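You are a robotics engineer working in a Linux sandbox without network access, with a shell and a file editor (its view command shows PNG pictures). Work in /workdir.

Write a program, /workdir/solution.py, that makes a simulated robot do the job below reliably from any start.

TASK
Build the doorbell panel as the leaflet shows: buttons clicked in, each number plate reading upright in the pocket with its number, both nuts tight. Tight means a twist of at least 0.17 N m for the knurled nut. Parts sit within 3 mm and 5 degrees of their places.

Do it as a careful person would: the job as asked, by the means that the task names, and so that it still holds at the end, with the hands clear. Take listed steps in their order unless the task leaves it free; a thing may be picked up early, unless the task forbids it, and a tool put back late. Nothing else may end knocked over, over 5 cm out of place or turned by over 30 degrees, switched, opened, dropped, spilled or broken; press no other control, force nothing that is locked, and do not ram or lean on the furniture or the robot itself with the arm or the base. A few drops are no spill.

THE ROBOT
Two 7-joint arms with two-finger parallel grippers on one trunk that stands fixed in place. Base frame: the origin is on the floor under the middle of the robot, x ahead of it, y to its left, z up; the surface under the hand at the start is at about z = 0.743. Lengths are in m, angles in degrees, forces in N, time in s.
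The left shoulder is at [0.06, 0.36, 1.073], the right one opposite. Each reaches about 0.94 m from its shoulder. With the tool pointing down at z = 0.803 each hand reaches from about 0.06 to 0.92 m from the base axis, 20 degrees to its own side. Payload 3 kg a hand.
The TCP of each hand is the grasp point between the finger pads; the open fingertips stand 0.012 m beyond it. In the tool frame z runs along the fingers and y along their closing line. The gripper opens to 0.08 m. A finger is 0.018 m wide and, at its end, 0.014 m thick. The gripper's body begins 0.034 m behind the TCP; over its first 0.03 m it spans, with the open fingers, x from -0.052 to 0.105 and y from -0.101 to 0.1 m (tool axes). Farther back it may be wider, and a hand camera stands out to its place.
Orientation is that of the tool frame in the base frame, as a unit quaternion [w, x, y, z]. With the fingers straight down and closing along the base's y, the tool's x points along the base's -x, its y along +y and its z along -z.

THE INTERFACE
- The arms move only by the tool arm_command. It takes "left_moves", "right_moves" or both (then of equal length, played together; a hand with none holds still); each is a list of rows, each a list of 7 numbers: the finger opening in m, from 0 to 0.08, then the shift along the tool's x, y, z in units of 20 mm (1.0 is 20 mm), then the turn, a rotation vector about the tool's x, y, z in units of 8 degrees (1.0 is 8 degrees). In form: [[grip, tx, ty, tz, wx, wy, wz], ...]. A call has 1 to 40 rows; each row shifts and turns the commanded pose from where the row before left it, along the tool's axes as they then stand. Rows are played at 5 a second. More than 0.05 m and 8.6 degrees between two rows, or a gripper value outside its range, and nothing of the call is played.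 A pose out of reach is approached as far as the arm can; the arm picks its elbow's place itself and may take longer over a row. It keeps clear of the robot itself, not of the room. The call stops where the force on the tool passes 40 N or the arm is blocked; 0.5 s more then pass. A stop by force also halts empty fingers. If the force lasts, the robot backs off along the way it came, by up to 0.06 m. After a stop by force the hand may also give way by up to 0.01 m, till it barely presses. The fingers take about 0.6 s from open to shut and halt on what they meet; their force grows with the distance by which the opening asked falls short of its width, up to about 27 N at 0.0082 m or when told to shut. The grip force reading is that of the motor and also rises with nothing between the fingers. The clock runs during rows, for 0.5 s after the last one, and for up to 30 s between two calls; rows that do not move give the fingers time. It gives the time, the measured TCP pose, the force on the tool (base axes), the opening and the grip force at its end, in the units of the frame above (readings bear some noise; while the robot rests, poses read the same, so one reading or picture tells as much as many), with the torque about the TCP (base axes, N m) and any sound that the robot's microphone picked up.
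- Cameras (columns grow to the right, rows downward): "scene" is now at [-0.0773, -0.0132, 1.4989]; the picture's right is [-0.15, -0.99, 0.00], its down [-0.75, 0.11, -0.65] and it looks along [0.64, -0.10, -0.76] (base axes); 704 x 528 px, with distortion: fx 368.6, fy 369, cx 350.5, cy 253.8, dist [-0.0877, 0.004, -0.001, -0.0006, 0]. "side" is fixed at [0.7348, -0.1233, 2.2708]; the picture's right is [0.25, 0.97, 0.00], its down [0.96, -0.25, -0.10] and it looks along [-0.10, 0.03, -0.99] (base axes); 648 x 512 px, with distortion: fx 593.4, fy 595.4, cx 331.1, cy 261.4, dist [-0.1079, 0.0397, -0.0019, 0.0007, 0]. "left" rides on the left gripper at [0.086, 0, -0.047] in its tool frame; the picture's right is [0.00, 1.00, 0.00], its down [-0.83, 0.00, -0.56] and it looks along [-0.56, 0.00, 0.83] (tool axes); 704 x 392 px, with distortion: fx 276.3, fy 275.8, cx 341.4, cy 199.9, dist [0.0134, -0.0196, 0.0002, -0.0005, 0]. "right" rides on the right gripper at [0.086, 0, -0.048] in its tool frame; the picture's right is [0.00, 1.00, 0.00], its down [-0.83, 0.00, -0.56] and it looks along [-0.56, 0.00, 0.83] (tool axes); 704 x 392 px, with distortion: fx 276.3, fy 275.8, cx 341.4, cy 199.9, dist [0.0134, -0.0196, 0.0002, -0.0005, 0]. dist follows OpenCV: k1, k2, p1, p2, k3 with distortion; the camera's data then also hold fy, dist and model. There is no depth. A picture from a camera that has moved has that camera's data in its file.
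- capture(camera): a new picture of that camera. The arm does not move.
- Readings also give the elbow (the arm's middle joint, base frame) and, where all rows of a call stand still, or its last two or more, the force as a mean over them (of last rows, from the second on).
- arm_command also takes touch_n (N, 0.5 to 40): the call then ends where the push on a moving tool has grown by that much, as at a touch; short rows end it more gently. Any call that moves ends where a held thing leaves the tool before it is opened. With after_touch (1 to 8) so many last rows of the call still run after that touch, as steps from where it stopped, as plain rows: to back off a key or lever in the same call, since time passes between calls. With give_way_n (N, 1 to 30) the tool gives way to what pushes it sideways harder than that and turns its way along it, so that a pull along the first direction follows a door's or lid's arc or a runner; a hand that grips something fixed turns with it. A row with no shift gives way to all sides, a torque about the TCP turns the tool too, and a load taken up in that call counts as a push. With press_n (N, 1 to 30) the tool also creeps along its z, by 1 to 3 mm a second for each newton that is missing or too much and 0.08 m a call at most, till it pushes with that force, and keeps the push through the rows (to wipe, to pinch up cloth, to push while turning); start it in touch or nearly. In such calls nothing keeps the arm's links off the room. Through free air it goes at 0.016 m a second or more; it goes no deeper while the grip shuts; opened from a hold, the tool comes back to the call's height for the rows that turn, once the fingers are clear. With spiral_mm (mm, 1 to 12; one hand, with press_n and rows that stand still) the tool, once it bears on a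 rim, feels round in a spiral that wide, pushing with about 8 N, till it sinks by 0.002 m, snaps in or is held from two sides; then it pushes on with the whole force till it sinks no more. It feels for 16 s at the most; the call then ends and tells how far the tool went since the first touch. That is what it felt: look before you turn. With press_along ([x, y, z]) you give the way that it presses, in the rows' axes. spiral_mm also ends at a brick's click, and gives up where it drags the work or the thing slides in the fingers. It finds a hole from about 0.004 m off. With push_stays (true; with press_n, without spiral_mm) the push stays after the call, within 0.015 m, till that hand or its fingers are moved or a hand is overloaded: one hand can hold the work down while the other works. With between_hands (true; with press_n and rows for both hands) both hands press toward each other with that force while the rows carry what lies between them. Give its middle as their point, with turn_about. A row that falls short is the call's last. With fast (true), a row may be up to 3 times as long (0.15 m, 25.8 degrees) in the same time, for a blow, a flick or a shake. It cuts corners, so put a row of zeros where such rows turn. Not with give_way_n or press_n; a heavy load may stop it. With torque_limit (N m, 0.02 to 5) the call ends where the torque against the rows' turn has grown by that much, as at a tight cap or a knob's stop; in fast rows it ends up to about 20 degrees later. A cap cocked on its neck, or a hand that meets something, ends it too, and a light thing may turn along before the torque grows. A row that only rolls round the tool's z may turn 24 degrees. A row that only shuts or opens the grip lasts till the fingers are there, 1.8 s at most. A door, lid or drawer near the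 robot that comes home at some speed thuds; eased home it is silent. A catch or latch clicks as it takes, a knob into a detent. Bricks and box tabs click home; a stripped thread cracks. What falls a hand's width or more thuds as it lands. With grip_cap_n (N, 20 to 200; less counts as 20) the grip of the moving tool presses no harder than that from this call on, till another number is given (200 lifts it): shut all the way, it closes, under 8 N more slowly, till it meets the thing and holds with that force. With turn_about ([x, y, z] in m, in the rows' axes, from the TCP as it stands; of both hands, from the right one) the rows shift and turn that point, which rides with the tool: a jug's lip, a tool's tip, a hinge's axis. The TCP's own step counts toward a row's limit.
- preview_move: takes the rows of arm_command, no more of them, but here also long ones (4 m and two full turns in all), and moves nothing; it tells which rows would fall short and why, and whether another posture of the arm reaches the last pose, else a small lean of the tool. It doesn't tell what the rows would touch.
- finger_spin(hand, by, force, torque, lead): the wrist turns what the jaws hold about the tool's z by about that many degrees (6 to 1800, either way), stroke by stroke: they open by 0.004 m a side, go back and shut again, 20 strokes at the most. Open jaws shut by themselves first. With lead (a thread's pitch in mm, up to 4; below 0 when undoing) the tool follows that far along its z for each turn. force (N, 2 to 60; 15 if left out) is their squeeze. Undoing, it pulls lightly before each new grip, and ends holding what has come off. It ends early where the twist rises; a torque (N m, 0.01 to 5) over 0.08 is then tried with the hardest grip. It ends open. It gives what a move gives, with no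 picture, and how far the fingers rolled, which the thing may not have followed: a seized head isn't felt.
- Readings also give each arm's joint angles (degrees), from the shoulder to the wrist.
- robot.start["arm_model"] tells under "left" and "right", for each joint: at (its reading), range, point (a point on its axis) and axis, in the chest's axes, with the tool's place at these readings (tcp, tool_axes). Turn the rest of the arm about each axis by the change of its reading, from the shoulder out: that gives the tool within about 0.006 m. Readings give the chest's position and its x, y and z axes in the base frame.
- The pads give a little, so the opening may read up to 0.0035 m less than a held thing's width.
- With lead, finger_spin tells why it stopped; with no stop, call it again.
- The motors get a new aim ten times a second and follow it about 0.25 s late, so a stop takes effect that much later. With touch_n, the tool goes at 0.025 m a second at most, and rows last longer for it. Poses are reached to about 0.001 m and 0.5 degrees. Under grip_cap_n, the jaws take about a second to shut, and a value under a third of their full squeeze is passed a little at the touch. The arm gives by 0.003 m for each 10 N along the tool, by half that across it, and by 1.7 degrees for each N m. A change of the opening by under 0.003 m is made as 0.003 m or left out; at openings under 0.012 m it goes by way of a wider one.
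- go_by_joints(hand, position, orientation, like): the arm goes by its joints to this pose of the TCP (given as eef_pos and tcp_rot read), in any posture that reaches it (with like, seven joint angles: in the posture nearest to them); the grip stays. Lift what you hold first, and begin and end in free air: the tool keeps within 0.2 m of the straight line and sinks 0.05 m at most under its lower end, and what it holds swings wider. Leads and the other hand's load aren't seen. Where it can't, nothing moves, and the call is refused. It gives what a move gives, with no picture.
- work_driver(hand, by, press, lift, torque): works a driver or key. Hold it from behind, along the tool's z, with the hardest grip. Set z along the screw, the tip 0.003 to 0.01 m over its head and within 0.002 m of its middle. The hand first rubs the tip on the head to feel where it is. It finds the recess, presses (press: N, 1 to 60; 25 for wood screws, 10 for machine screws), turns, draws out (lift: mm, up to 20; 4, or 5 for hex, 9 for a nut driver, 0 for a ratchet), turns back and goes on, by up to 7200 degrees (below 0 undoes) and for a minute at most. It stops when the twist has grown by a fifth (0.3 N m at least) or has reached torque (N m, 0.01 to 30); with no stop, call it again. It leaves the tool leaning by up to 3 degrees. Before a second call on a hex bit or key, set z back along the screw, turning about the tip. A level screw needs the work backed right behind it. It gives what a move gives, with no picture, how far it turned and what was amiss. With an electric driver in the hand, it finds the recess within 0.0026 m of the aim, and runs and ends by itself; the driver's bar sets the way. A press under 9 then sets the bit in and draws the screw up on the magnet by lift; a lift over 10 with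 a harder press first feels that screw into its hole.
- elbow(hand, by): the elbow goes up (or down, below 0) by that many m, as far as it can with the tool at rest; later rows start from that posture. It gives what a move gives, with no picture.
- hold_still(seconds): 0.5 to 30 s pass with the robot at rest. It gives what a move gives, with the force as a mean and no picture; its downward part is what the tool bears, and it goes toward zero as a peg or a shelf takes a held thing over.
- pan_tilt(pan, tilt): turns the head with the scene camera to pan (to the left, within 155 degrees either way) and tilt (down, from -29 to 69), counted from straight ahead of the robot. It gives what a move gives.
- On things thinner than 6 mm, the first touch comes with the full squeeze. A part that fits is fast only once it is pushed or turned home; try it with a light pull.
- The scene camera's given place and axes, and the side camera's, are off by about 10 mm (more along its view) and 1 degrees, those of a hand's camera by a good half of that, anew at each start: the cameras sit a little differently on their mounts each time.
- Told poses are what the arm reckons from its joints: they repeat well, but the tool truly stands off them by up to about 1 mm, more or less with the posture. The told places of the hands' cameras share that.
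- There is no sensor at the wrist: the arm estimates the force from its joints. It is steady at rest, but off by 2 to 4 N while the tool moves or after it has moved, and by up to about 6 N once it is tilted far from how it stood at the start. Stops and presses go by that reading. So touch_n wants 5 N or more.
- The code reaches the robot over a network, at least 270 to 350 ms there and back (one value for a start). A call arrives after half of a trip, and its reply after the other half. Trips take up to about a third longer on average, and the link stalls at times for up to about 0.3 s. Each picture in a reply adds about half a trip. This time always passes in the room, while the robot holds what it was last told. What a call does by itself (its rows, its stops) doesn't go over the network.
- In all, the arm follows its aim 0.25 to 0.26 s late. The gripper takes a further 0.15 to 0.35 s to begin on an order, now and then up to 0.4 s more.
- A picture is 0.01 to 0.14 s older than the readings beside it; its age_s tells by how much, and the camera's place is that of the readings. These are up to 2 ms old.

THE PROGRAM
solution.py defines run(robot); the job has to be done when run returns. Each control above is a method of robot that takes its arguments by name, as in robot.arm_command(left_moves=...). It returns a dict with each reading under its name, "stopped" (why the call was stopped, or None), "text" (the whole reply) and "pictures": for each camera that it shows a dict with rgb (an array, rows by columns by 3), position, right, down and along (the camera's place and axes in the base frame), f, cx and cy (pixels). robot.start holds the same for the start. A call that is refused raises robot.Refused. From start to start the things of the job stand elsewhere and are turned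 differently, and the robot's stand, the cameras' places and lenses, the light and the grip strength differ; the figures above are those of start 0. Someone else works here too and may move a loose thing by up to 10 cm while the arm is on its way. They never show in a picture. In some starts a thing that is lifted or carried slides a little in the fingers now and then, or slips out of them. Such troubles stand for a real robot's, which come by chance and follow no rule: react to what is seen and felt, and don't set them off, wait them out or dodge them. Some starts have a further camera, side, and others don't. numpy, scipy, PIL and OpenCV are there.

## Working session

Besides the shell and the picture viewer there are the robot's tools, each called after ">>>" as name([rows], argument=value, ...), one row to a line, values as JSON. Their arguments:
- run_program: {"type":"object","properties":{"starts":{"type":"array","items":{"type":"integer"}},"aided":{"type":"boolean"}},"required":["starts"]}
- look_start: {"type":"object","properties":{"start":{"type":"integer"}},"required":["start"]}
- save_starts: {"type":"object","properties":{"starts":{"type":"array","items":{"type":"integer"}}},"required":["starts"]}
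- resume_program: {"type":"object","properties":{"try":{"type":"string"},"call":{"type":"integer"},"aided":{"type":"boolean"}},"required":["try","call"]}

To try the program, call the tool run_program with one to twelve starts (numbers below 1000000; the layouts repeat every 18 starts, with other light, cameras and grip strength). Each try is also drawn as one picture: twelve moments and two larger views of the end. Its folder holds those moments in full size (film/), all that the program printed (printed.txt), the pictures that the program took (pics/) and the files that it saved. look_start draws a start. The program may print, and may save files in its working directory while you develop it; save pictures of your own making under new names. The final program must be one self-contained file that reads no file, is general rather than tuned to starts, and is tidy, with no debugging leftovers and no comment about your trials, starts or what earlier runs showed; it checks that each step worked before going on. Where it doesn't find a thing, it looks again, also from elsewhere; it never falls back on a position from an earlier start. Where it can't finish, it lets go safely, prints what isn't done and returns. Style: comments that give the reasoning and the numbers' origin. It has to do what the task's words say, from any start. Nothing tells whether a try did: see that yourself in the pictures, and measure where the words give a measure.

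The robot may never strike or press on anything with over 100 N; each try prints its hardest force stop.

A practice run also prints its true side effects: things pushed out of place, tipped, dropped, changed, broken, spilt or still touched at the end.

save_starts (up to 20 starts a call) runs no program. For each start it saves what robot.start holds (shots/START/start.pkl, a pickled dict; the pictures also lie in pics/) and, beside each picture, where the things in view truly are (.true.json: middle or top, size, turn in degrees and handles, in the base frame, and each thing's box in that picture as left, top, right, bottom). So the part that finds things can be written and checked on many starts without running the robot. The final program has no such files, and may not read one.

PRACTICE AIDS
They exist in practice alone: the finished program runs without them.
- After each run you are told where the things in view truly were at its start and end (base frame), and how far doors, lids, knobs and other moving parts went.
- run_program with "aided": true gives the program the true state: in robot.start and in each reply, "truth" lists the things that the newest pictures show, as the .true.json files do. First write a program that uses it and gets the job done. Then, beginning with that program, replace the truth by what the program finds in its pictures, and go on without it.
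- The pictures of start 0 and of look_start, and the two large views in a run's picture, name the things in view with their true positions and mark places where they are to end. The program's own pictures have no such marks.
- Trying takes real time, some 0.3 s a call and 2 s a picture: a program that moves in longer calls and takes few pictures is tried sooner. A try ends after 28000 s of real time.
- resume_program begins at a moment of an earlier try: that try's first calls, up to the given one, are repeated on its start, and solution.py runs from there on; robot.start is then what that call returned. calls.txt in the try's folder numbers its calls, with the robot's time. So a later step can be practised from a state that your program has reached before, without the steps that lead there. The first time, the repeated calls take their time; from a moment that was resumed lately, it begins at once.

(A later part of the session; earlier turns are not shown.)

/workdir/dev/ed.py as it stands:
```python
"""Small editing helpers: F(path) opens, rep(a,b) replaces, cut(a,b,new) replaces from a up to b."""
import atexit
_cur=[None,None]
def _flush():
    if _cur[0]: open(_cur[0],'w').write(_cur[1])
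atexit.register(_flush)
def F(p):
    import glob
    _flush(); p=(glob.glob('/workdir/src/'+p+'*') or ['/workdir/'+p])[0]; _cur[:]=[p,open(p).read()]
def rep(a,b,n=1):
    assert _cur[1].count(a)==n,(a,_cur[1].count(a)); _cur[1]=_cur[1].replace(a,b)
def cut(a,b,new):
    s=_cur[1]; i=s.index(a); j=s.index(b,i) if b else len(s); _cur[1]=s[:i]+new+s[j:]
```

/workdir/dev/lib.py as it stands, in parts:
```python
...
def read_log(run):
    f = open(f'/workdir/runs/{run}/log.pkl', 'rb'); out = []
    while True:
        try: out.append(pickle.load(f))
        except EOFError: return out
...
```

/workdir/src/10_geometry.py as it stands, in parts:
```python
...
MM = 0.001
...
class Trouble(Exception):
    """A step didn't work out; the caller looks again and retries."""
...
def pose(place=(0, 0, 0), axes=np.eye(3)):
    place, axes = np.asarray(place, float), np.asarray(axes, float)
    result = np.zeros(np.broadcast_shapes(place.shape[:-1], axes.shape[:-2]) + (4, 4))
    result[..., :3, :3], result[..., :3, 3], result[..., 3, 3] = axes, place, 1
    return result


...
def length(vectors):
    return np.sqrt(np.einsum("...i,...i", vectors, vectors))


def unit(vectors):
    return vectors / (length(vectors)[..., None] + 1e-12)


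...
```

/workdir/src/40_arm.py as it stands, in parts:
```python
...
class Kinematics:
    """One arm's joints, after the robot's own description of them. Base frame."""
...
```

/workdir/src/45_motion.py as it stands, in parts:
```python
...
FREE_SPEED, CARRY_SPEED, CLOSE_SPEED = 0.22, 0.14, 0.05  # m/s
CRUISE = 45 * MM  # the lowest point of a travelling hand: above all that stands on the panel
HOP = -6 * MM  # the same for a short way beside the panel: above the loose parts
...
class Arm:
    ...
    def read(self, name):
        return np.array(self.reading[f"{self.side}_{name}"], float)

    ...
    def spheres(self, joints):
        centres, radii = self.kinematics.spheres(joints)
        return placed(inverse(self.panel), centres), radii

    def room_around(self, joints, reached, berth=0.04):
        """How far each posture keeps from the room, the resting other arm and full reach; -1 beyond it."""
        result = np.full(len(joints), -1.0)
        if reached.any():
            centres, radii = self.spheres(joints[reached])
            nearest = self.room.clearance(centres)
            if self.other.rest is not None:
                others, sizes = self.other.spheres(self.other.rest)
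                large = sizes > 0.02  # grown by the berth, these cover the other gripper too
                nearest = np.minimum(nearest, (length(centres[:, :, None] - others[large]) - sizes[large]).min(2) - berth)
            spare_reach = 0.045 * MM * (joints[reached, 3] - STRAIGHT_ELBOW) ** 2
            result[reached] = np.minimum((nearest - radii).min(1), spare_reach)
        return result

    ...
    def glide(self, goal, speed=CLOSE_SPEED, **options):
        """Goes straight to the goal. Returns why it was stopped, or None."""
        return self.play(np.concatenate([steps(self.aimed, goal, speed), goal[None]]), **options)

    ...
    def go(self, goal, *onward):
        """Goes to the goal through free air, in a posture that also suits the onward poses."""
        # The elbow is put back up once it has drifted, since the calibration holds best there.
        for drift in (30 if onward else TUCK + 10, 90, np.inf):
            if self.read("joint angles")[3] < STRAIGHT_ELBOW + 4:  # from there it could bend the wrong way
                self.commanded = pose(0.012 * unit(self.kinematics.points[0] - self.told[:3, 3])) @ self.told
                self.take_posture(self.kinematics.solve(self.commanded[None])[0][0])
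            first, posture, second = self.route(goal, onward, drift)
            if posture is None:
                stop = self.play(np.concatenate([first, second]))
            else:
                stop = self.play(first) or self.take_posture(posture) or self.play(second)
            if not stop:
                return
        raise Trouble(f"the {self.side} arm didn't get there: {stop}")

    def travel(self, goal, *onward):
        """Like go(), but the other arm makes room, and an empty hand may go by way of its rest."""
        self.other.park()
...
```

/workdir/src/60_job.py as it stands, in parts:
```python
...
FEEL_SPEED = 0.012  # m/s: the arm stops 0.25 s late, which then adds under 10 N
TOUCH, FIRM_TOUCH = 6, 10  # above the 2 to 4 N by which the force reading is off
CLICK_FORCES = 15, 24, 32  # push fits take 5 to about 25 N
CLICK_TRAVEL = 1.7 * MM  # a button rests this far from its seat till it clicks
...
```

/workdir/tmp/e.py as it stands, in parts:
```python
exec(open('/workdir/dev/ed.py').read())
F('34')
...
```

```bash
cd /workdir && cat > tmp/guard.py <<'E'
exec(open('/workdir/dev/lib.py').read())
def gap(kin, ql, qr):
    a, ra = kin['left'].spheres(np.array(ql)); b, rb = kin['right'].spheres(np.array(qr))
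    d = length(a[:, None] - b[None]) - ra[:, None] - rb[None]; i, j = np.unravel_index(np.argmin(d), d.shape)
    return d.min(), i, j, a[i], b[j]
for run in sys.argv[1:]:
    L = read_log(run); st = L[0][2]; kin = {n: Kinematics(st, n) for n in ('left', 'right')}
    rows = []; shown = 0
    for n, (name, k, o) in enumerate(L):
        if isinstance(o, dict) and 'left_joint angles' in o:
            g = gap(kin, o['left_joint angles'], o['right_joint angles'])
            hit = any('meet' in str(v) for kk, v in o.items() if kk != 'pictures' and kk != 'text')
            rows.append((g[0], n, hit))
            if hit and shown < 4: shown += 1; print(run, n, 'HIT', '%.3f' % g[0], g[1:], np.round(o['left_joint angles']), np.round(o['right_joint angles']), [str(v)[:110] for kk, v in o.items() if 'meet' in str(v) and kk != 'text'])
    print(run, 'least without hit', [(round(a, 3), n) for a, n, h in sorted(r for r in rows if not r[2])[:6]])
E
python3 tmp/guard.py 023_start13 032_start209 033_start220 032_start200 032_start203 032_start212 032_start213
```

```text
023_start13 36 HIT 0.023 (np.int64(33), np.int64(58), array([ 0.353, -0.489,  1.03 ]), array([ 0.35 , -0.522,  1.068])) [ 70.  65.   2.  52. -53.  34. -30.] [-65. -36.  20. 159.  14.  57. -11.] ['row 13 (row 13: the arm would meet the other arm; short by 0.001 m and 4.0 degrees)']
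023_start13 37 HIT 0.023 (np.int64(33), np.int64(58), array([ 0.352, -0.489,  1.029]), array([ 0.35 , -0.522,  1.068])) [ 70.  65.   2.  52. -53.  34. -30.] [-65. -36.  20. 159.  14.  57. -11.] ['row 2 (row 2: the arm would meet the other arm; short by 0.002 m and 5.0 degrees)']
023_start13 38 HIT 0.023 (np.int64(33), np.int64(58), array([ 0.352, -0.489,  1.029]), array([ 0.35 , -0.522,  1.068])) [ 70.  65.   2.  52. -53.  34. -30.] [-65. -36.  20. 159.  14.  57. -11.] ['row 2 (row 2: the arm would meet the other arm; short by 0.002 m and 5.0 degrees)']
023_start13 least without hit [(np.float64(0.002), 537), (np.float64(0.006), 541), (np.float64(0.014), 186), (np.float64(0.017), 539), (np.float64(0.017), 540), (np.float64(0.034), 292)]
032_start209 560 HIT 0.034 (np.int64(78), np.int64(74), array([ 0.234, -0.357,  1.008]), array([ 0.303, -0.387,  1.067])) [ 68.  51.  12.  75. -49.  63.  14.] [ -4. -35.  -6. 159.  -4.  56.   4.] ['row 21 (row 21: the arm would meet the other arm; short by 0.007 m and 0.0 degrees)']
032_start209 561 HIT 0.034 (np.int64(78), np.int64(74), array([ 0.234, -0.357,  1.008]), array([ 0.303, -0.387,  1.067])) [ 68.  51.  12.  75. -49.  63.  14.] [ -4. -35.  -6. 159.  -4.  56.   4.] ['row 2 (row 2: the arm would meet the other arm; short by 0.004 m and 0.0 degrees)']
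032_start209 562 HIT 0.034 (np.int64(78), np.int64(74), array([ 0.234, -0.357,  1.008]), array([ 0.303, -0.387,  1.067])) [ 68.  51.  12.  75. -49.  63.  14.] [ -4. -35.  -6. 159.  -4.  56.   4.] ['row 2 (row 2: the arm would meet the other arm; short by 0.004 m and 0.0 degrees)']
032_start209 565 HIT -0.012 (np.int64(79), np.int64(67), array([ 0.463, -0.288,  1.064]), array([ 0.453, -0.337,  1.066])) [ 33.  63.  43.  66. -25.  60. -14.] [ -4. -35.  -6. 159.  -4.  56.   4.] ['row 11 (row 11: the arm would meet the other arm; short by 0.004 m and 6.0 degrees)']
032_start209 least without hit [(np.float64(0.014), 574), (np.float64(0.019), 570), (np.float64(0.027), 568), (np.float64(0.028), 573), (np.float64(0.029), 572), (np.float64(0.046), 563)]
033_start220 590 HIT -0.019 (np.int64(80), np.int64(67), array([ 0.396, -0.131,  1.068]), array([ 0.404, -0.174,  1.064])) [ 74.  27. -22. 119.  -4.  51.  10.] [ 25. -36. -10. 160.  -7.  55.   6.] ['row 16 (row 16: the arm would meet the other arm; short by 0.001 m and 3.0 degrees)']
033_start220 605 HIT 0.001 (np.int64(80), np.int64(66), array([ 0.411, -0.191,  1.003]), array([ 0.412, -0.203,  1.064])) [ 70.  38. -16. 104. -12.  76. -26.] [ 25. -36. -10. 160.  -7.  55.   6.] ['row 2 (row 2: the arm would meet the other arm; short by 0.009 m and 0.0 degrees)']
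033_start220 606 HIT 0.001 (np.int64(80), np.int64(66), array([ 0.411, -0.191,  1.002]), array([ 0.412, -0.203,  1.064])) [ 70.  38. -16. 104. -12.  76. -26.] [ 25. -36. -10. 160.  -7.  55.   6.] ['row 2 (row 2: the arm would meet the other arm; short by 0.009 m and 0.0 degrees)']
033_start220 607 HIT 0.000 (np.int64(80), np.int64(66), array([ 0.411, -0.192,  1.003]), array([ 0.412, -0.203,  1.064])) [ 70.  38. -16. 104. -12.  76. -26.] [ 25. -36. -10. 160.  -7.  55.   6.] ['row 2 (row 2: the arm would meet the other arm; short by 0.009 m and 0.0 degrees)']
033_start220 least without hit [(np.float64(0.015), 604), (np.float64(0.024), 599), (np.float64(0.028), 591), (np.float64(0.037), 603), (np.float64(0.045), 593), (np.float64(0.046), 113)]
032_start200 least without hit [(np.float64(0.038), 10), (np.float64(0.045), 435), (np.float64(0.076), 24), (np.float64(0.118), 304), (np.float64(0.126), 447), (np.float64(0.129), 455)]
032_start203 least without hit [(np.float64(0.111), 460), (np.float64(0.111), 461), (np.float64(0.114), 467), (np.float64(0.115), 462), (np.float64(0.115), 463), (np.float64(0.119), 476)]
032_start212 least without hit [(np.float64(-0.001), 80), (np.float64(0.027), 84), (np.float64(0.03), 88), (np.float64(0.038), 86), (np.float64(0.038), 87), (np.float64(0.047), 82)]
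032_start213 least without hit [(np.float64(0.029), 341), (np.float64(0.094), 418), (np.float64(0.095), 250), (np.float64(0.1), 345), (np.float64(0.103), 10), (np.float64(0.103), 349)]
```

```bash
cd /workdir && cat runs/0[23]*/trace.txt | grep -o "(row [0-9]*: [^;]*;" | sed -E 's/row [0-9]+//' | sort | uniq -c; grep -h "didn't get there\|NOWAY" runs/03[0-3]*/trace.txt | cut -c1-90 | sed -E 's/^\[[^]]*\]//' | sort | uniq -c | sort -rn | head; cat dev/t_monte.py
```

```text
      1 (: the arm can't take that pose from this posture;
    872 (: the arm would meet the other arm;
    288  look_at the left arm didn't get there: it fell short
"""Dry runs of set-up and planner on random stands and layouts: t_monte.py first count [-v]."""
exec(open('/workdir/dev/lib.py').read())
import traceback
V='-v' in sys.argv
LAY,PANELS=pickle.load(open('/workdir/tmp/layouts.pkl','rb'))
EVENTS=[]
def log(*a):
    if V: print(*a)
    if str(a[0]).startswith(('NOWAY','TROUBLE')): EVENTS.append(' '.join(map(str,a)))
Arm.look=lambda a: 'view'
def _add(c,view): c.panel=TRUE[0]; c.sightings.append(1); return True
Calibration.add=_add; Inventory.search=lambda *a: None; TRUE=[None,None]
def find_leaflet(v): return TRUE[1]
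class Noisy(DryRobot):
    worst=(1,'')
    def arm_command(s,**k):
        n='left' if 'left_moves' in k else 'right'; K=s.kin[n]; st=s.state=dict(s.state)
        T=pose(st[n+'_eef_pos'],Rotation.from_quat(np.roll(st[n+'_tcp_rot'],-1)).as_matrix()); path=[]
        for r in np.array(k[n+'_moves']):
            assert length(r[1:4])<=2.5 and length(r[4:])*8<=8.6,r
            T=T@pose(r[1:4]*.02,Rotation.from_rotvec(np.radians(r[4:]*8)).as_matrix()); s.t+=.2; path.append(T)
        s.t+=.8; T=path[-1]=nudged(T,G.normal(size=6)*[.0003,.0003,.0003,.002,.002,.002])
        q0=np.array(st[n+'_joint angles']); q=K.follow(q0,np.array(path))[0]
        c,r=K.spheres(q); c=placed(inverse(TRUE[0]),c); d=s.room.clearance(c)-r
        if d.min()<s.worst[0] and d.min()<d[0].min(): i,j=np.unravel_index(d.argmin(),d.shape); s.worst=(d.min(),'%s sphere %d at %s t%.0f'%(n,j,c[i,j].round(2),s.t))
        null=np.linalg.svd(K.forward(q[-1])[1])[2][-1]; q=K.follow(q[-1]+null*G.normal()*.05*np.abs(q[-1]-q0)[:6].max(),T[None])[0][-1]
        st[n+'_eef_pos']=T[:3,3]; st[n+'_tcp_rot']=np.roll(Rotation.from_matrix(T[:3,:3]).as_quat(),1); st[n+'_joint angles']=q
        st[n+'_finger_gap']=max(k[n+'_moves'][0][0],.02)
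        return st
class Dry(Job):
    def find_panel(s): return nudged(TRUE[0],G.normal(size=6)*[.012,.012,.007,0,0,.03])
    def inspect(s,arm,part):
        yaw=arm.easy_heading(part.place)+(0,25,-25)[s.troubles%3]; n=0
        for t,p,r in ((0,15,-20),(0,15,20),(-70,-5,0),(70,-5,0)):
            if n<2: n+=bool(s.look_at(arm,part.place,.22 if part.shape is FACE_PLATE else .15,yaw+t,p,r))
        if n<2: raise Trouble('no view')
    def pick(s,part,move):
        arm=move.arm; arm.grip=move.opening; part.failed_grasps.append(move.grasp); arm.travel(move.grasp@shift(z=-APPROACH),move.grasp); part.failed_grasps.pop(); arm.glide(move.grasp)
        part.held=squared(part.shape,inverse(arm.tool)@part.frame); s.inventory.loose.remove(part); arm.part=part; arm.rise(.02)
    def set_down(s,arm):
        part=arm.part; Job.set_down(s,arm); tilt,fall=landing(part.shape,part.frame)
        axis=unit(np.cross(Z,part.frame[:3,2])); part.frame=lowered(part.shape,nudged(part.frame,np.r_[0,0,0,axis*np.radians(tilt-part.tilt)]))
    def measure_slip(s,arm): pass
    def track_panel(s,arm): [s.look_at(arm,*l) for l in PANEL_LOOKS]; s.pusher=None
    def hunt(s,shape,near,rounds): pass
    def press_home(s,arm,*a): arm.rise(.01); return True
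    def tighten(s,arm,part,seat):
        f=arm.easy_heading(seat[:3,3])+45; arm.go(aim(seat[:3,3]+.035*Z,f),aim(seat[:3,3]+TIP*Z,f)); return True
def layout(room):
    parts=[Part(FACE_PLATE,lowered(FACE_PLATE,shift(-.307,-.105)))]
    for sh in [SPEAKER,*PLATES,NUT,NUT]+[BUTTON]*8:
        while True:
            x,y=(G.uniform(-.52,-.19),G.uniform(-.06,.16)) if sh is BUTTON else (G.uniform(.19,.48),G.uniform(-.19,.13))
            if G.random()<.1: x,y=np.array([x,y])+G.normal(size=2)*.05
            f=lowered(sh,shift(x,y)@turn(Z,G.uniform(0,360))@sh.rests[G.integers(len(sh.rests)) if G.random()<.15 and sh is not SPEAKER else 0])
            h=placed(f,sh.hull)
            if np.ptp(ground_height(h))==0 and ground_height(h)[0]<-.02 and inside(h,BENCH,-.01).all() and room.clearance(h+.012*Z).min()>.008 and all(p.distance(h).min()>.012 for p in parts): break
        parts.append(Part(sh,f))
    return parts
first,count=[int(a) for a in sys.argv[1:3]]
for seed in range(first,first+count):
    G=np.random.default_rng(seed); RANDOM=np.random.default_rng(0); t=time.time(); r=Noisy(G.choice(sorted(PANELS)))
    yaw=G.uniform(-8,8); mid=np.array([G.uniform(-.08,.11),G.uniform(-.70,-.45)])
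    if G.random()<.08: yaw=G.choice([-1,1])*G.uniform(20,45); mid=np.array([-np.sign(yaw)*.08,G.uniform(-.72,-.6)])
    TRUE[0]=inverse(shift(*mid,-G.uniform(.772,.79))@turn(Z,90+yaw)@shift(-.06)); TRUE[1]=LAY[G.integers(18)]['leaflet']
    r.room=Room(); r.room.leaflet=TRUE[1]; job=Dry(r); out=[]; EVENTS.clear()
    try:
        job.set_up(); job.inventory.loose=layout(r.room); out.append('arms %d, setup events %d'%(len(job.arms),len(EVENTS)))
        for shape,seat in STEPS:
            EVENTS.clear()
            try: job.fit(shape,seat); out+=['%s: %d troubles'%(shape.name,job.troubles)]*(job.troubles>0)
            except Trouble as e:
                held=[a for a in job.arms if a.part]
                p=held[0].part if held else max([p for p in job.inventory.loose if p.shape is shape],key=lambda p:p.troubles+p.carries)
                out.append('\n    FAILED %s: %s tilt %.0f yaw %.0f carries %d'%(e,(p.place*1000).round(),p.tilt,np.degrees(np.arctan2(p.frame[1,0],p.frame[0,0])),p.carries))
                out+=['\n      '+x[:230] for x in EVENTS if 'NOWAY' in x][-1:]
                if held: held[0].part=None
                else: job.inventory.loose.remove(p)
                job.inventory.fitted.append(Part(shape,seat))
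        job.finish()
    except Exception as e: out.append('\n    CRASH '+(str(e) if isinstance(e,Trouble) else traceback.format_exc()[-500:]))
    print(seed,mid.round(2),'yaw %.0f'%yaw,'cpu %.0f'%(time.time()-t),'worst %.3f %s'%r.worst if r.worst[0]<.002 else '','; '.join(out),flush=True)
```

```bash
cd /workdir && cat src/50_plan.py src/36_bench.py
```

```text
# ======================================================================================
# Choosing grasps, and places to set a part down
# ======================================================================================

APPROACH = 28 * MM  # a grasp begins this far back along the fingers
RELEASE = 5 * MM  # the jaws open this much between the fitted parts; 3 mm is the least that they do
STAGE = np.array([0.03, -0.15])  # the free strip of mat before the panel, which both arms reach


class Move:
    """One carry: the arm, the tool's pose and opening for the grasp, and whether it ends in the seat."""

    def __init__(self, arm, grasp, opening, direct, cost=0.0):
        self.arm, self.grasp, self.opening, self.direct, self.cost = arm, grasp, opening, direct, cost


def squared(shape, held):
    """The part's pose in the tool frame once the pads have centred and squared it."""
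    handle = held @ pose(shape.handle)
    if shape.round:
        line = unit(Y - held[1, 2] * held[:3, 2])
    else:
        axis = np.argmax(np.abs(held[1, :2]))
        line = held[:3, axis] * np.sign(held[1, axis])
    twist = unit(np.cross(line, Y)) * np.radians(angle_between(line, Y))
    return nudged(handle, np.r_[-handle[1, 3] * Y, twist]) @ pose(-shape.handle)


def hand_clearance(inventory, tools, openings, part):
    """How far the fingers keep from the ground, and the whole hand from all else but the part."""
    body = inventory.clearance(placed(tools, HAND_SPHERES[:, :3]), part) - HAND_SPHERES[:, 3]
    shut = finger_points(0.0)
    fingers = placed(tools, shut + np.sign(shut[:, 1:2]) * Y * np.reshape(openings, (-1, 1, 1)) / 2)
    return (inventory.room.clearance(fingers).min(1),
            np.minimum(inventory.from_parts(fingers, part).min(1), body.min(1) - MM))


def grasps(inventory, part, final, leans, slide=0.0, skews=(0,)):
    """Tool poses, openings and costs of the grasps that touch nothing else.

    A final grasp is one with which the part goes into its place; the others may reach deeper.
    A lean about the closing line serves for righting a part, and lengthens the arm's reach.
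    A slide takes the fingers off the part's middle, and a skew turns them away from its sides.
    """
    shape, frame = part.shape, part.frame
    if shape.round and part.tilt > 1:  # so that its level diameter is among the choices
        level = unit(np.cross(Z, frame[:3, 2]) + 1e-9 * frame[:3, 0])
        frame = pose(part.place, np.c_[level, np.cross(frame[:3, 2], level), frame[:3, 2]])
    sides = np.array(shape.sides[:1] if final else shape.sides, float)
    # Where a side slopes, the hand follows it wholly, by half or not at all.
    side, around, lean, aside, skew, levelled, depth, spare = grid(
        np.arange(len(sides)), np.arange(0, 360, 15 if shape.round else 180),
        leans, np.unique([-slide, slide]), skews, [0] if part.level else [0, 0.5, 1],
        shape.depth + np.array([0, -3] if final else [3, 0, -3]) * MM, np.array([14, 7]) * MM)
    closing = rotated(frame, turn(Z, sides[side, 0] + around)[:, :3, 0])
    slope = np.degrees(np.arcsin(np.clip(closing[:, 2], -1, 1)))
    tools = (aim(placed(frame, [shape.handle])[0], np.degrees(np.arctan2(closing[:, 1], closing[:, 0])) + skew)
             @ shift(aside) @ turn(X, slope * (1 - levelled)) @ turn(Y, lean)
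             @ shift(np.clip(lean / 7, -4, 4) * MM, 0, depth - TIP))  # the pads' lowest corner goes under the middle
    if shape in PLATES:  # fingertips that close level with the top of the flange jam on it, with up to 75 N
        corners = placed(inverse(frame) @ tools, [(x, 0, TIP) for x in (-FINGER_HALF_WIDTH, FINGER_HALF_WIDTH)])
        under = np.maximum(-corners[..., 2].min(1), 0)
        tools = pose(np.outer(under * (under < 4.5 * MM), frame[:3, 2])) @ tools
    extents = 2 * np.abs(rotated(frame, shape.hull) @ tools[:, :3, 1].T).max(0)
    widths = np.where(skew == 0, sides[side, 1] * MM, extents)
    costs = (np.abs(slope * levelled) / 8 + np.abs(slope) / 30 + (depth.max() - depth) / (2.5 * MM)
             + (spare < spare.max()) * 0.6 + np.abs(lean) / 100 + 3 * np.abs(np.sin(np.radians(2 * skew))))

    keep = ((np.abs(slope) < 35) & (np.abs(slope * levelled) < 20) & ((levelled == 0) | (np.abs(slope) > 8))
            & (widths + spare < OPEN))
    tools, widths, openings, costs = tools[keep], widths[keep], (widths + spare)[keep], costs[keep]
    ground, others = np.min([hand_clearance(inventory, tools @ shift(z=-back), gaps, part) for back, gaps in
                             ((0, widths), (0, openings), (APPROACH / 2, openings))], 0)
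    clear = (ground > 0.8 * MM) & (others > 1.5 * MM)
    return tools[clear], openings[clear], (costs + np.maximum(6 * MM - others, 0) / (3 * MM))[clear]


def reachable(arm, part, tools, openings, costs, extra_cost=None):
    """Yields those of the grasps that the arm can make, the best first: tool pose, opening, cost."""
    costs = costs + RANDOM.random(len(costs)) * max(part.troubles - 1, 0)  # so as not to fail the same way again
    for failed in part.failed_grasps if len(tools) else []:
        costs[apart(failed, tools)[1] < 7] = np.inf
    costs = costs + np.abs(wrapped(heading(tools) - arm.easy_heading(part.place))) / 180
    if extra_cost and len(tools):
        costs = costs + extra_cost(tools)
    order = np.argsort(costs)[:np.isfinite(costs).sum()]
    for first in range(0, len(order), 100):
        chunk = order[first:first + 100]
        leeway = np.minimum(arm.leeway(tools[chunk]), arm.leeway(tools[chunk] @ shift(z=-APPROACH)))
        cramped = costs[chunk] + np.maximum(12 * MM - leeway, 0) / (12 * MM)
        for index in np.argsort(cramped):
            if leeway[index] > 3 * MM:
                yield tools[chunk[index]], openings[chunk[index]], cramped[index]


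def seat_pose(arm, inventory, part, held, seat, shut=False):
    """The tool's pose with the part in its seat, or None. The fingers are around the part, or shut on top of it."""
    tools = seat @ turn(Z, np.arange(0, 360, 15) if part.shape.round else [0]) @ inverse(held)
    ground, others = hand_clearance(inventory, tools, 0 if shut else part.shape.sides[0][1] * MM + RELEASE - MM, part)
    costs = np.maximum(5 * MM - others, 0) / MM + np.abs(wrapped(heading(tools) - arm.easy_heading(seat[:3, 3]))) / 90
    clear = (ground > 0.3 * MM) & (others > 0)
    return arm.first_fit(tools[clear], costs[clear], 3 * MM)


def direct_move(arm, inventory, part, seat, leans):
    """A move that takes the part straight to its seat, or None."""
    if part.tilt < 3:
        for grasp, opening, _ in itertools.islice(reachable(arm, part, *grasps(inventory, part, True, leans)), 16):
            if seat_pose(arm, inventory, part, inverse(grasp) @ part.frame, seat) is not None:
                return Move(arm, grasp, opening, True)
    return None


# The camera side of the hand clears the mat down to about -28 degrees, the other up to 43.
GRASP_LEANS = [-28, -25, -21, -15, -8, 0, 10, 20, 28, 34, 39, 43]
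RELEASE_PITCHES = np.array([-27, -24, -21, -18, -12, -6, 0, 10, 20, 28, 34, 39])


def landing(shape, frames):
    """The tilt at which parts that are let go in these poses come to rest, and their fall to it."""
    falls = angle_between(rotated(frames, shape.rests[:, 2, :3]), Z)
    rest_tilts = angle_between(shape.rests[:, 2, :3], Z)
    if shape.round:
        falls = np.abs(angle_between(frames[..., :3, 2], Z)[..., None] - rest_tilts)
    else:  # a plate lies on either of two opposite sides alike
        falls = np.minimum(falls, angle_between(rotated(frames @ turn(Z, 180), shape.rests[:, 2, :3]), Z))
    rest = np.where(falls[..., 0] < shape.self_righting, 0, np.argmin(falls + 360 * (rest_tilts < 1), -1))
    return rest_tilts[rest], np.take_along_axis(falls, rest[..., None], -1)[..., 0]


def landing_cost(shape, frames):
    tilt, fall = landing(shape, frames)
    return tilt / 12 + (fall / 16) ** 2 + 20 * (fall > 38)


def free_spots(inventory, part):
    """Places on the mat with room for the part and for the fingers around it."""
    spots = plane(MAT[0] + 0.045, MAT[1] - 0.045, 0.025, MAT_Z + 0.05).reshape(-1, 3)
    room = np.minimum(box_distance(spots, (*-PANEL_HALF, -1), (*PANEL_HALF, 1)),
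                      inventory.from_parts(spots - 0.045 * Z, part, 0.2))
    needed = min(part.shape.radius + 0.035, 0.15)
    return spots[room >= min(needed, np.sort(room)[-6])]


def set_down_pose(arm, inventory, part, held):
    """The tool's pose for setting the held part on the mat, as nearly upright as may be, and its cost."""
    shape = part.shape
    outcomes = landing_cost(shape, aim((0, 0, 0), 0, RELEASE_PITCHES) @ held)
    spots = free_spots(inventory, part)
    spot, yaw, pitch = grid(np.arange(len(spots)), np.arange(-180, 180, 20),
                            np.flatnonzero(outcomes < outcomes.min() + 9))
    tools = aim(spots[spot], yaw, RELEASE_PITCHES[pitch])
    askew = 0 if shape.round else angle_between((tools @ held)[:, :3, 0], X) / (40 if shape is FACE_PLATE else 300)
    awkward = length(spots[:, :2] - STAGE) / 0.12 + (2 * arm.strain(spots) + arm.other.strain(spots)) / 0.05
    costs = (outcomes[pitch] + awkward[spot] + askew
             + np.abs(wrapped(yaw - arm.easy_heading(spots[spot]))) / 300)
    order = np.argsort(costs)
    for first in range(0, min(len(order), 6000), 300):
        chunk = order[first:first + 300]
        frames = lowered(shape, tools[chunk] @ held)
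        goals = frames @ inverse(held)
        ground, others = hand_clearance(inventory, goals, OPEN, part)
        good = (ground > 0.3 * MM) & (others > 3 * MM) & inside(placed(frames, shape.hull), MAT, 0.03).all(1)
        good &= (ground_height(placed(frames, shape.skin)) < 0).all(1)
        if good.any():
            good[good] = np.minimum(arm.leeway(goals[good]), arm.leeway(shift(z=0.05) @ goals[good]) / 4) > 3 * MM
        # One that will still lie tipped has to point where a leaning hand can get at its top.
        tipped_over = good & (landing(shape, frames)[0] > 0)
        if tipped_over.any():
            tops = frames[tipped_over, :3, 2]
            again = aim(frames[tipped_over, :3, 3] + 12 * MM * Z, np.degrees(np.arctan2(-tops[:, 0], tops[:, 1])), 39)
            good[tipped_over] = (arm.leeway(again) > 3 * MM) & (hand_clearance(inventory, again, OPEN, part)[1] > 3 * MM)
        if good.any():
            return goals[good][0], costs[chunk][good][0]
    return None, np.inf


def staging_move(arm, inventory, part):
    """The best move that sets the part on the mat for another grasp, or None."""
    def best_landing(tools):
        frames = aim((0, 0, 0), 0, RELEASE_PITCHES[1:]) @ (inverse(tools) @ part.frame)[:, None]
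        return landing_cost(part.shape, frames).min(1)

    # At the end of the arm's reach, or close to something else, an ever poorer grasp has to do.
    slides = [slide for slide in np.array([0, 3.5, 7.5, 14]) * MM if slide < 0.55 * part.shape.radius]
    squarely, anyhow = (GRASP_LEANS, [0]), ([-15, 0, 20], [-40, -20, 20, 40, 90])
    moves = []
    for (leans, skews), slide in itertools.product((squarely, anyhow), slides):
        options = reachable(arm, part, *grasps(inventory, part, False, leans, slide, skews), best_landing)
        for grasp, opening, cost in itertools.islice(options, 4):
            goal, more = set_down_pose(arm, inventory, part, squared(part.shape, inverse(grasp) @ part.frame))
            if goal is not None:
                cost += more - best_landing(grasp[None])[0] + slide / MM
                moves.append(Move(arm, grasp, opening, False, cost))
        if moves:
            return min(moves, key=lambda move: move.cost)
    return None
BLEND_IN = SPEAKER, NUT  # the one has the back panel's colour, the other the face plate's


class Part:
    def __init__(self, shape, frame):
        self.shape, self.frame = shape, frame
        self.held = None  # its pose in the frame of the tool that grasped it
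        self.troubles = self.carries = 0
        self.failed_grasps = []  # where it lies now

    @property
    def place(self):
        return self.frame[:3, 3]

    @property
    def tilt(self):
        return angle_between(self.frame[:3, 2], Z)

    @property
    def level(self):
        """Whether it lies as it can on level ground."""
        return landing(self.shape, self.frame)[1] < 1

    @property
    def camouflaged(self):
        return self.shape in BLEND_IN and inside(self.place, [-PANEL_HALF, PANEL_HALF])

    def distance(self, points):
        return self.shape.distance(placed(inverse(self.frame), points))


# The kit, the most distinct kinds first: what is found is blanked out for the kinds after it.
KIT = {FACE_PLATE: 1, **{plate: 1 for plate in PLATES}, SPEAKER: 1, BUTTON: 8, NUT: 2}
POSSIBLE_FIT, GOOD_FIT, SURE_FIT = 0.3, 0.45, 0.7


class Inventory:
    """Where the parts are: loose on the bench, or fitted to the panel."""

    def __init__(self, room):
        self.room, self.loose, self.fitted = room, [], []
        self.refuted = []  # finds that a closer look didn't bear out
        self.panel = np.eye(4)  # it lies loose on the mat, and a push from the side shifts it

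    def move_panel(self, frame):
        for part in self.fitted:
            part.frame = frame @ inverse(self.panel) @ part.frame
        self.panel = frame

    def missing(self, shape):
        return KIT[shape] - sum(part.shape is shape for part in self.loose + self.fitted)

    def from_parts(self, points, skip=None, horizon=0.06):
        """Distance of each point from all parts but one, up to the horizon."""
        nearest = np.full(points.shape[:-1], horizon)
        for part in self.loose + self.fitted:
            near = length(points - part.place) < part.shape.radius + horizon
            if part is not skip and near.any():
                nearest[near] = np.minimum(nearest[near], part.distance(points[near]))
        return nearest

    def clearance(self, points, skip=None):
        return np.minimum(self.room.clearance(points), self.from_parts(points, skip))

    def surface(self, points, skip=None):
        """The height of what a thing would lie on at each point: the ground or an upright part."""
        heights = ground_height(points)
        for part in self.loose + self.fitted:
            near = length(points[..., :2] - part.place[:2]) < part.shape.radius
            if part is not skip and part.tilt < 3 and near.any():
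                tops = part.place[2] + part.shape.relief(placed(inverse(part.frame), points[near]))
                heights[near] = np.maximum(heights[near], tops)
        return heights

    def search(self, views, corners):
        """Looks between the corners for all parts that aren't accounted for."""
        raster = plane(np.maximum(corners[0], BENCH[0] + 8 * MM), np.minimum(corners[1], BENCH[1]), 3 * MM)
        raster[..., 2] = self.surface(raster) + 8 * MM
        for view, part in itertools.product(views, self.loose + self.fitted):
            view.blank(part)
        for shape in filter(self.missing, KIT if views else []):
            places = [place for place in likely_places(shape, views, raster)
                      if self.clearance(place[None])[0] > 0 and best_views(views, place)]
            fits = []
            for place in places[:self.missing(shape) + 3]:
                frame = locate(shape, place, best_views(views, place), self.surface)
                doubt = sum(part.shape is shape and part.distance(frame[None, :3, 3])[0] < 10 * MM for part in self.refuted)
                fits.append((quality(shape, frame, best_views(views, place)) - 0.2 * doubt, Part(shape, frame)))
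                if sum(goodness > SURE_FIT for goodness, _ in fits) == KIT[shape]:
                    break
            for goodness, part in sorted(fits, key=lambda fit: -fit[0]):
                part.quality = goodness #dev
                log('  find', shape.name, (part.place * 1000).round(), 'tilt %.0f q %.2f' % (part.tilt, goodness), 'need', self.missing(shape), 'free', self.clearance(part.place[None])[0] > 3 * MM) #dev
                free = self.room.clearance(part.place) > 0 and self.from_parts(part.place[None]) > 3 * MM
                if goodness > POSSIBLE_FIT and self.missing(shape) and free:
                    self.loose.append(part)
                    for view in views:
                        view.blank(part)

    def update_around(self, target, views):
        """Forgets the neighbours of a part that are gone, and looks for newcomers."""
        for part in list(self.loose):
            if part is not target and length(part.place - target.place) < 0.1 + part.shape.radius:
                matching, shown = colour_match(part.shape, part.frame[None], views[-2:])
                if (shown > 0.5 and matching < -0.15 * shown) or target.distance(part.place[None]) < 0:
                    log('gone', part.shape.name, part.place, matching, shown) #dev
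                    self.loose.remove(part)
        if any(map(self.missing, KIT)):
            self.search(views, [target.place[:2] - 0.1, target.place[:2] + 0.1])
```

```bash
cd /workdir && cp -r src tmp/src_before_guard && python3 - <<'E'
exec(open('/workdir/dev/ed.py').read())
F('dev/t_monte.py')
rep("""        null=np.linalg.svd""","""        m='left' if n=='right' else 'right'; a,ra=K.spheres(q); b,rb=s.kin[m].spheres(np.array(st[m+'_joint angles']))
        s.gap=min(getattr(s,'gap',1),(length(a[:,:,None]-b)-ra[:,None]-rb).min())
        null=np.linalg.svd""")
rep("""'cpu %.0f'%(time.time()-t),""","""'cpu %.0f'%(time.time()-t),'ARMS %.3f'%r.gap if r.gap<.035 else '',""")
F('45')
rep("""    def room_around(self, joints, reached, berth=0.04):""","""    def resting_bulk(self):
        \"\"\"A few large spheres that cover the resting arm: one stands for all those of the gripper.\"\"\"
        centres, radii = self.spheres(self.rest)
        large = radii > 0.02
        return np.r_[centres[large], [centres[~large].mean(0)]], np.r_[radii[large], 0.095]

    def room_around(self, joints, reached, berth=0.04):""")
rep("""                others, sizes = self.other.spheres(self.other.rest)
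                large = sizes > 0.02  # grown by the berth, these cover the other gripper too
                nearest = np.minimum(nearest, (length(centres[:, :, None] - others[large]) - sizes[large]).min(2) - berth)
""","""                others, sizes = self.other.resting_bulk()
                nearest = np.minimum(nearest, (length(centres[:, :, None] - others) - sizes).min(2) - berth)
""")
rep("""            if not stop:
                return
        raise Trouble(f"the {self.side} arm didn't""","""            if not stop:
                return
            if "meet the other arm" in self.reading["text"]:  # the robot's own guard would halt the same way again
                away = unit((self.tool - self.other.tool)[:3, 3] * [1, 1, 0])
                self.glide(pose(0.03 * away) @ self.aimed, touch_n=FIRM_TOUCH)
        raise Trouble(f"the {self.side} arm didn't""")
rep("""CRUISE = 45 * MM""","""TOUCH, FIRM_TOUCH = 6, 10  # N: above the 2 to 4 N by which the force reading is off
CRUISE = 45 * MM""")
F('60')
rep("""TOUCH, FIRM_TOUCH = 6, 10  # above the 2 to 4 N by which the force reading is off
""","")
E
python3 - <<'E'
exec(open('/workdir/dev/lib.py').read())
L=read_log('033_start220'); print(L[605][2]['text'][:900]); print(L[605][2]['stopped'])
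E
(OMP_NUM_THREADS=1 timeout 560 python3 dev/t_monte.py 500 12 > tmp/mc_a.txt 2>&1 &) ; OMP_NUM_THREADS=1 timeout 540 python3 dev/t_monte.py 520 12 > tmp/mc_b.txt 2>&1; sleep 5; cat tmp/mc_a.txt tmp/mc_b.txt
```

```text
time_s: 1258.8
left_eef_pos: [0.4023, -0.025, 0.8236]
left_tcp_rot: [-0.264, 0.64, 0.676, 0.252]
left_force: [-0.4, 2.0, -1.1]
left_moment: [-0.14, -0.1, -0.16]
left_finger_gap: 0.0799
left_grasp_force: 0.0
left_joint angles: [70.0, 38.1, -15.8, 104.1, -12.4, 76.4, -25.5]
left_elbow: [0.1693, 0.1258, 1.273]
left hand out of reach, approached as far as the arm can: row 2 (row 2: the arm would meet the other arm; short by 0.009 m and 0.0 degrees)
right_eef_pos: [0.3861, -0.2717, 1.0215]
right_tcp_rot: [0.002, -0.129, 0.992, 0.0]
right_force: [-0.7, 0.4, -0.3]
right_moment: [-0.05, 0.04, 0.16]
right_finger_gap: 0.0318
right_grasp_force: 0.0
right_joint angles: [25.1, -35.5, -10.2, 159.7, -7.2, 55.3, 6.2]
right_elbow: [-0.0399, -0.4229, 1.377]
left joints allow a turn about the tool's z of: [200.0, -30.0]
chest position: [-0.0, 0.0, 1.0731]
chest axes: [[1.0, 0.0, 0.0], [0.0, 1.0, 0.0], [0.0
None
500 [ 0.04 -0.6 ] yaw 6 cpu 27   arms 2, setup events 0
501 [-0.   -0.56] yaw 2 cpu 21   arms 2, setup events 0
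502 [ 0.07 -0.58] yaw -2 cpu 34   arms 2, setup events 0
503 [ 0.05 -0.57] yaw -4 cpu 22   arms 2, setup events 0
504 [ 0.03 -0.52] yaw -8 cpu 19   arms 2, setup events 0
505 [-0.08 -0.45] yaw 3 cpu 36   arms 2, setup events 0
506 [ 0.01 -0.62] yaw -2 cpu 40   arms 2, setup events 0
507 [ 0.08 -0.65] yaw -23 cpu 37   arms 2, setup events 0
508 [ 0.1  -0.66] yaw -4 cpu 49 ARMS 0.034  arms 2, setup events 0
509 [ 0.04 -0.54] yaw 7 cpu 47   arms 2, setup events 0
520 [-0.05 -0.63] yaw -2 cpu 23   arms 2, setup events 0
521 [ 0.01 -0.68] yaw -4 cpu 88   arms 2, setup events 0; 
    FAILED the right arm finds no clear way: [534. -79.   3.] tilt 100 yaw 32 carries 0; 
      NOWAY here 0.008 there 0.007 spare -0.007 box5 -0.001 row 1/33 sphere 9 at [ 0.55 -0.18  0.13] | box2 0.007 row 4/5 sphere 61 at [ 0.04 -0.09  0.01] from [ 0.523 -0.087  0.018] to [ 0.12  -0.17   0.023] [ 25.  43. -34. 118.  -6.  
522 [ 0.11 -0.65] yaw 2 cpu 51   arms 2, setup events 0
523 [-0.01 -0.55] yaw 8 cpu 39   arms 2, setup events 0
524 [-0.01 -0.64] yaw 0 cpu 26   arms 2, setup events 0
```

```bash
cd /workdir && (OMP_NUM_THREADS=1 timeout 400 python3 -u dev/t_monte.py 510 1 -v > tmp/mc_a.txt 2>&1 &) ; OMP_NUM_THREADS=1 timeout 400 python3 -u dev/t_monte.py 525 1 -v > tmp/mc_b.txt 2>&1; sleep 5; tail -n 12 tmp/mc_a.txt | cut -c1-260; echo; tail -n 30 tmp/mc_b.txt | cut -c1-260
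```

```text
PLAN button left None
TROUBLE there is no way to grasp the button
PLAN button left None
TROUBLE there is no way to grasp the button
PLAN button left None
TROUBLE there is no way to grasp the button
PLAN button left None
TROUBLE there is no way to grasp the button
PLAN button left None
TROUBLE there is no way to grasp the button
PLAN button left None
TROUBLE there is no way to grasp the button

NOWAY here 0.048 there 0.031 spare -0.019 box10 -0.004 row 18/19 sphere 4 at [-0.52 -0.61  0.6 ] | box10 -0.001 row 4/5 sphere 4 at [-0.52 -0.74  0.58] from [-0.011  0.054  0.044] to [-0.45  -0.291  0.235] [ 26.  61.  -7.  62.  34.  51. 100.] [array([-10., -34
look_at the left arm finds no clear way
NOWAY here 0.048 there 0.031 spare -0.019 box10 -0.004 row 18/19 sphere 4 at [-0.52 -0.61  0.6 ] | box10 -0.001 row 4/5 sphere 4 at [-0.52 -0.74  0.58] from [-0.011  0.054  0.044] to [-0.45  -0.291  0.235] [ 26.  61.  -7.  62.  34.  51. 100.] [array([-10., -34
look_at the left arm finds no clear way
TROUBLE no view
PLAN face plate left ('direct', 0, 0, np.float64(0.028))
inserted face plate short -3.1 [-0.184 -0.214]
PLAN nut right ('stage', -4, 0, np.float64(0.0386))
set down [-0.005 -0.17  -0.013] heading 0 tilt 0
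PLAN nut left ('direct', -45, 0, np.float64(0.0386))
inserted nut short -3.5 [-0.225 -0.306]
PLAN nut right ('stage', -16, 8, np.float64(0.0386))
set down [ 0.02  -0.145 -0.013] heading -40 tilt 4
PLAN nut right ('direct', 20, 0, np.float64(0.0386))
inserted nut short -2.9 [0.366 0.107]
525 [-0.08 -0.68] yaw -7 cpu 348   arms 2, setup events 0; 
    FAILED no view: [449.  -1. -31.] tilt 0 yaw 164 carries 0; 
      NOWAY here 0.048 there 0.031 spare -0.019 box10 -0.004 row 18/19 sphere 4 at [-0.52 -0.61  0.6 ] | box10 -0.001 row 4/5 sphere 4 at [-0.52 -0.74  0.58] from [-0.011  0.054  0.044] to [-0.45  -0.291  0.235] [ 26.  61.  -7.  62.  34; 
    FAILED no view: [ 443. -117.  -31.] tilt 0 yaw -3 carries 0; 
      NOWAY here 0.048 there 0.031 spare -0.019 box10 -0.004 row 18/19 sphere 4 at [-0.52 -0.61  0.6 ] | box10 -0.001 row 4/5 sphere 4 at [-0.52 -0.74  0.58] from [-0.011  0.054  0.044] to [-0.45  -0.291  0.235] [ 26.  61.  -7.  62.  34; 
    FAILED no view: [273. -93. -22.] tilt 0 yaw -150 carries 0; 
      NOWAY here 0.048 there 0.031 spare -0.019 box10 -0.004 row 18/19 sphere 4 at [-0.52 -0.61  0.6 ] | box10 -0.001 row 4/5 sphere 4 at [-0.52 -0.74  0.58] from [-0.011  0.054  0.044] to [-0.45  -0.291  0.235] [ 26.  61.  -7.  62.  34; 
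    FAILED no view: [276.  20. -22.] tilt 0 yaw -46 carries 0; 
      NOWAY here 0.048 there 0.031 spare -0.019 box10 -0.004 row 18/19 sphere 4 at [-0.52 -0.61  0.6 ] | box10 -0.001 row 4/5 sphere 4 at [-0.52 -0.74  0.58] from [-0.011  0.054  0.044] to [-0.45  -0.291  0.235] [ 26.  61.  -7.  62.  34; 
    FAILED no view: [ 384. -180.  -22.] tilt 0 yaw 89 carries 0; 
      NOWAY here 0.048 there 0.031 spare -0.019 box10 -0.004 row 18/19 sphere 4 at [-0.52 -0.61  0.6 ] | box10 -0.001 row 4/5 sphere 4 at [-0.52 -0.74  0.58] from [-0.011  0.054  0.044] to [-0.45  -0.291  0.235] [ 26.  61.  -7.  62.  34; 
    FAILED no view: [ 332. -189.  -22.] tilt 0 yaw 34 carries 0; 
      NOWAY here 0.048 there 0.031 spare -0.019 box10 -0.004 row 18/19 sphere 4 at [-0.52 -0.61  0.6 ] | box10 -0.001 row 4/5 sphere 4 at [-0.52 -0.74  0.58] from [-0.011  0.054  0.044] to [-0.45  -0.291  0.235] [ 26.  61.  -7.  62.  34; 
    FAILED no view: [207.  89. -22.] tilt 0 yaw -79 carries 0; 
      NOWAY here 0.048 there 0.031 spare -0.019 box10 -0.004 row 18/19 sphere 4 at [-0.52 -0.61  0.6 ] | box10 -0.001 row 4/5 sphere 4 at [-0.52 -0.74  0.58] from [-0.011  0.054  0.044] to [-0.45  -0.291  0.235] [ 26.  61.  -7.  62.  34
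```

```bash
cd /workdir && head -c 1500 tmp/mc_a.txt; echo; grep -n "PLAN\|TROUBLE" tmp/mc_a.txt | head -30 | cut -c1-150; grep -n "NOWAY" tmp/mc_b.txt | head -2 | cut -c1-700
```

```text
calibrated right 12 [0. 0. 0. 0. 0. 0. 0. 0. 0. 0. 0. 0.]
leaflet [-0.039  0.215  1.    -0.026]
calibrated left 12 [0. 0. 0. 0. 0. 0. 0. 0. 0. 0. 0. 0.]
PLAN speaker right ('direct', -22, 0, np.float64(0.06))
inserted speaker short -2.8 [0.06  0.016]
PLAN button right ('stage', 141, 39, np.float64(0.03))
set down [-0.105 -0.17  -0.014] heading 100 tilt 117
PLAN button right ('stage', 100, 39, np.float64(0.03))
set down [-0.105 -0.17  -0.012] heading 100 tilt 27
PLAN button right ('direct', 40, 0, np.float64(0.03))
inserted button short -2.9 [-0.192 -0.243]
PLAN button right ('stage', -163, 28, np.float64(0.03))
set down [-0.08  -0.17  -0.012] heading 0 tilt 0
PLAN button right ('direct', 45, 0, np.float64(0.03))
inserted button short -2.9 [-0.368  0.024]
PLAN button right ('stage', -96, 39, np.float64(0.023))
set down [-0.105 -0.17  -0.014] heading 100 tilt 117
PLAN button right ('stage', 100, 39, np.float64(0.03))
set down [-0.105 -0.17  -0.013] heading 100 tilt 27
PLAN button right ('direct', 40, 0, np.float64(0.03))
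inserted button short -3.0 [ 0.439 -0.141]
PLAN button right ('stage', -149, 39, np.float64(0.03))
set down [-0.08  -0.17  -0.007] heading 0 tilt 0
PLAN button right ('direct', 45, 0, np.float64(0.03))
inserted button short -2.6 [-0.18  -0.152]
PLAN button left ('stage', -2, 15, np.float64(0.03))
set down [-0.105 -0.17  -0.012] heading -20 tilt 3
PLAN button right ('direct', 40, 0, np.float64(0.03))
inserted button short -2.8 [0.052 0.206]
PLAN button right Non
4:PLAN speaker right ('direct', -22, 0, np.float64(0.06))
6:PLAN button right ('stage', 141, 39, np.float64(0.03))
8:PLAN button right ('stage', 100, 39, np.float64(0.03))
10:PLAN button right ('direct', 40, 0, np.float64(0.03))
12:PLAN button right ('stage', -163, 28, np.float64(0.03))
14:PLAN button right ('direct', 45, 0, np.float64(0.03))
16:PLAN button right ('stage', -96, 39, np.float64(0.023))
18:PLAN button right ('stage', 100, 39, np.float64(0.03))
20:PLAN button right ('direct', 40, 0, np.float64(0.03))
22:PLAN button right ('stage', -149, 39, np.float64(0.03))
24:PLAN button right ('direct', 45, 0, np.float64(0.03))
26:PLAN button left ('stage', -2, 15, np.float64(0.03))
28:PLAN button right ('direct', 40, 0, np.float64(0.03))
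30:PLAN button right None
31:PLAN button left None
32:TROUBLE there is no way to grasp the button
33:PLAN button right None
34:PLAN button left None
35:TROUBLE there is no way to grasp the button
36:PLAN button left None
37:PLAN button right None
38:TROUBLE there is no way to grasp the button
39:PLAN button left None
40:PLAN button right None
41:TROUBLE there is no way to grasp the button
42:PLAN button left None
43:TROUBLE there is no way to grasp the button
44:PLAN button left None
45:TROUBLE there is no way to grasp the button
46:PLAN button right None
32:NOWAY here 0.048 there 0.031 spare -0.019 box10 -0.004 row 18/19 sphere 4 at [-0.52 -0.61  0.6 ] | box10 -0.001 row 4/5 sphere 4 at [-0.52 -0.74  0.58] from [-0.011  0.054  0.044] to [-0.45  -0.291  0.235] [ 26.  61.  -7.  62.  34.  51. 100.] [array([-10., -34.,   0., 159.,   0.,  55.,   0.]), array([ 31., -44., -40., 158., -30.,  62.,  24.]), array([-51., -44.,  40., 158.,  30.,  62., -24.])] 89.99999993725918 2.542228515185396
34:NOWAY here 0.048 there 0.031 spare -0.019 box10 -0.004 row 18/19 sphere 4 at [-0.52 -0.61  0.6 ] | box10 -0.001 row 4/5 sphere 4 at [-0.52 -0.74  0.58] from [-0.011  0.054  0.044] to [-0.45  -0.291  0.235] [ 26.  61.  -7.  62.  34.  51. 100.] [array([-10., -34.,   0., 159.,   0.,  55.,   0.]), array([ 31., -44., -40., 158., -30.,  62.,  24.]), array([-51., -44.,  40., 158.,  30.,  62., -24.])] 89.99999993725918 2.542228515185396
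```

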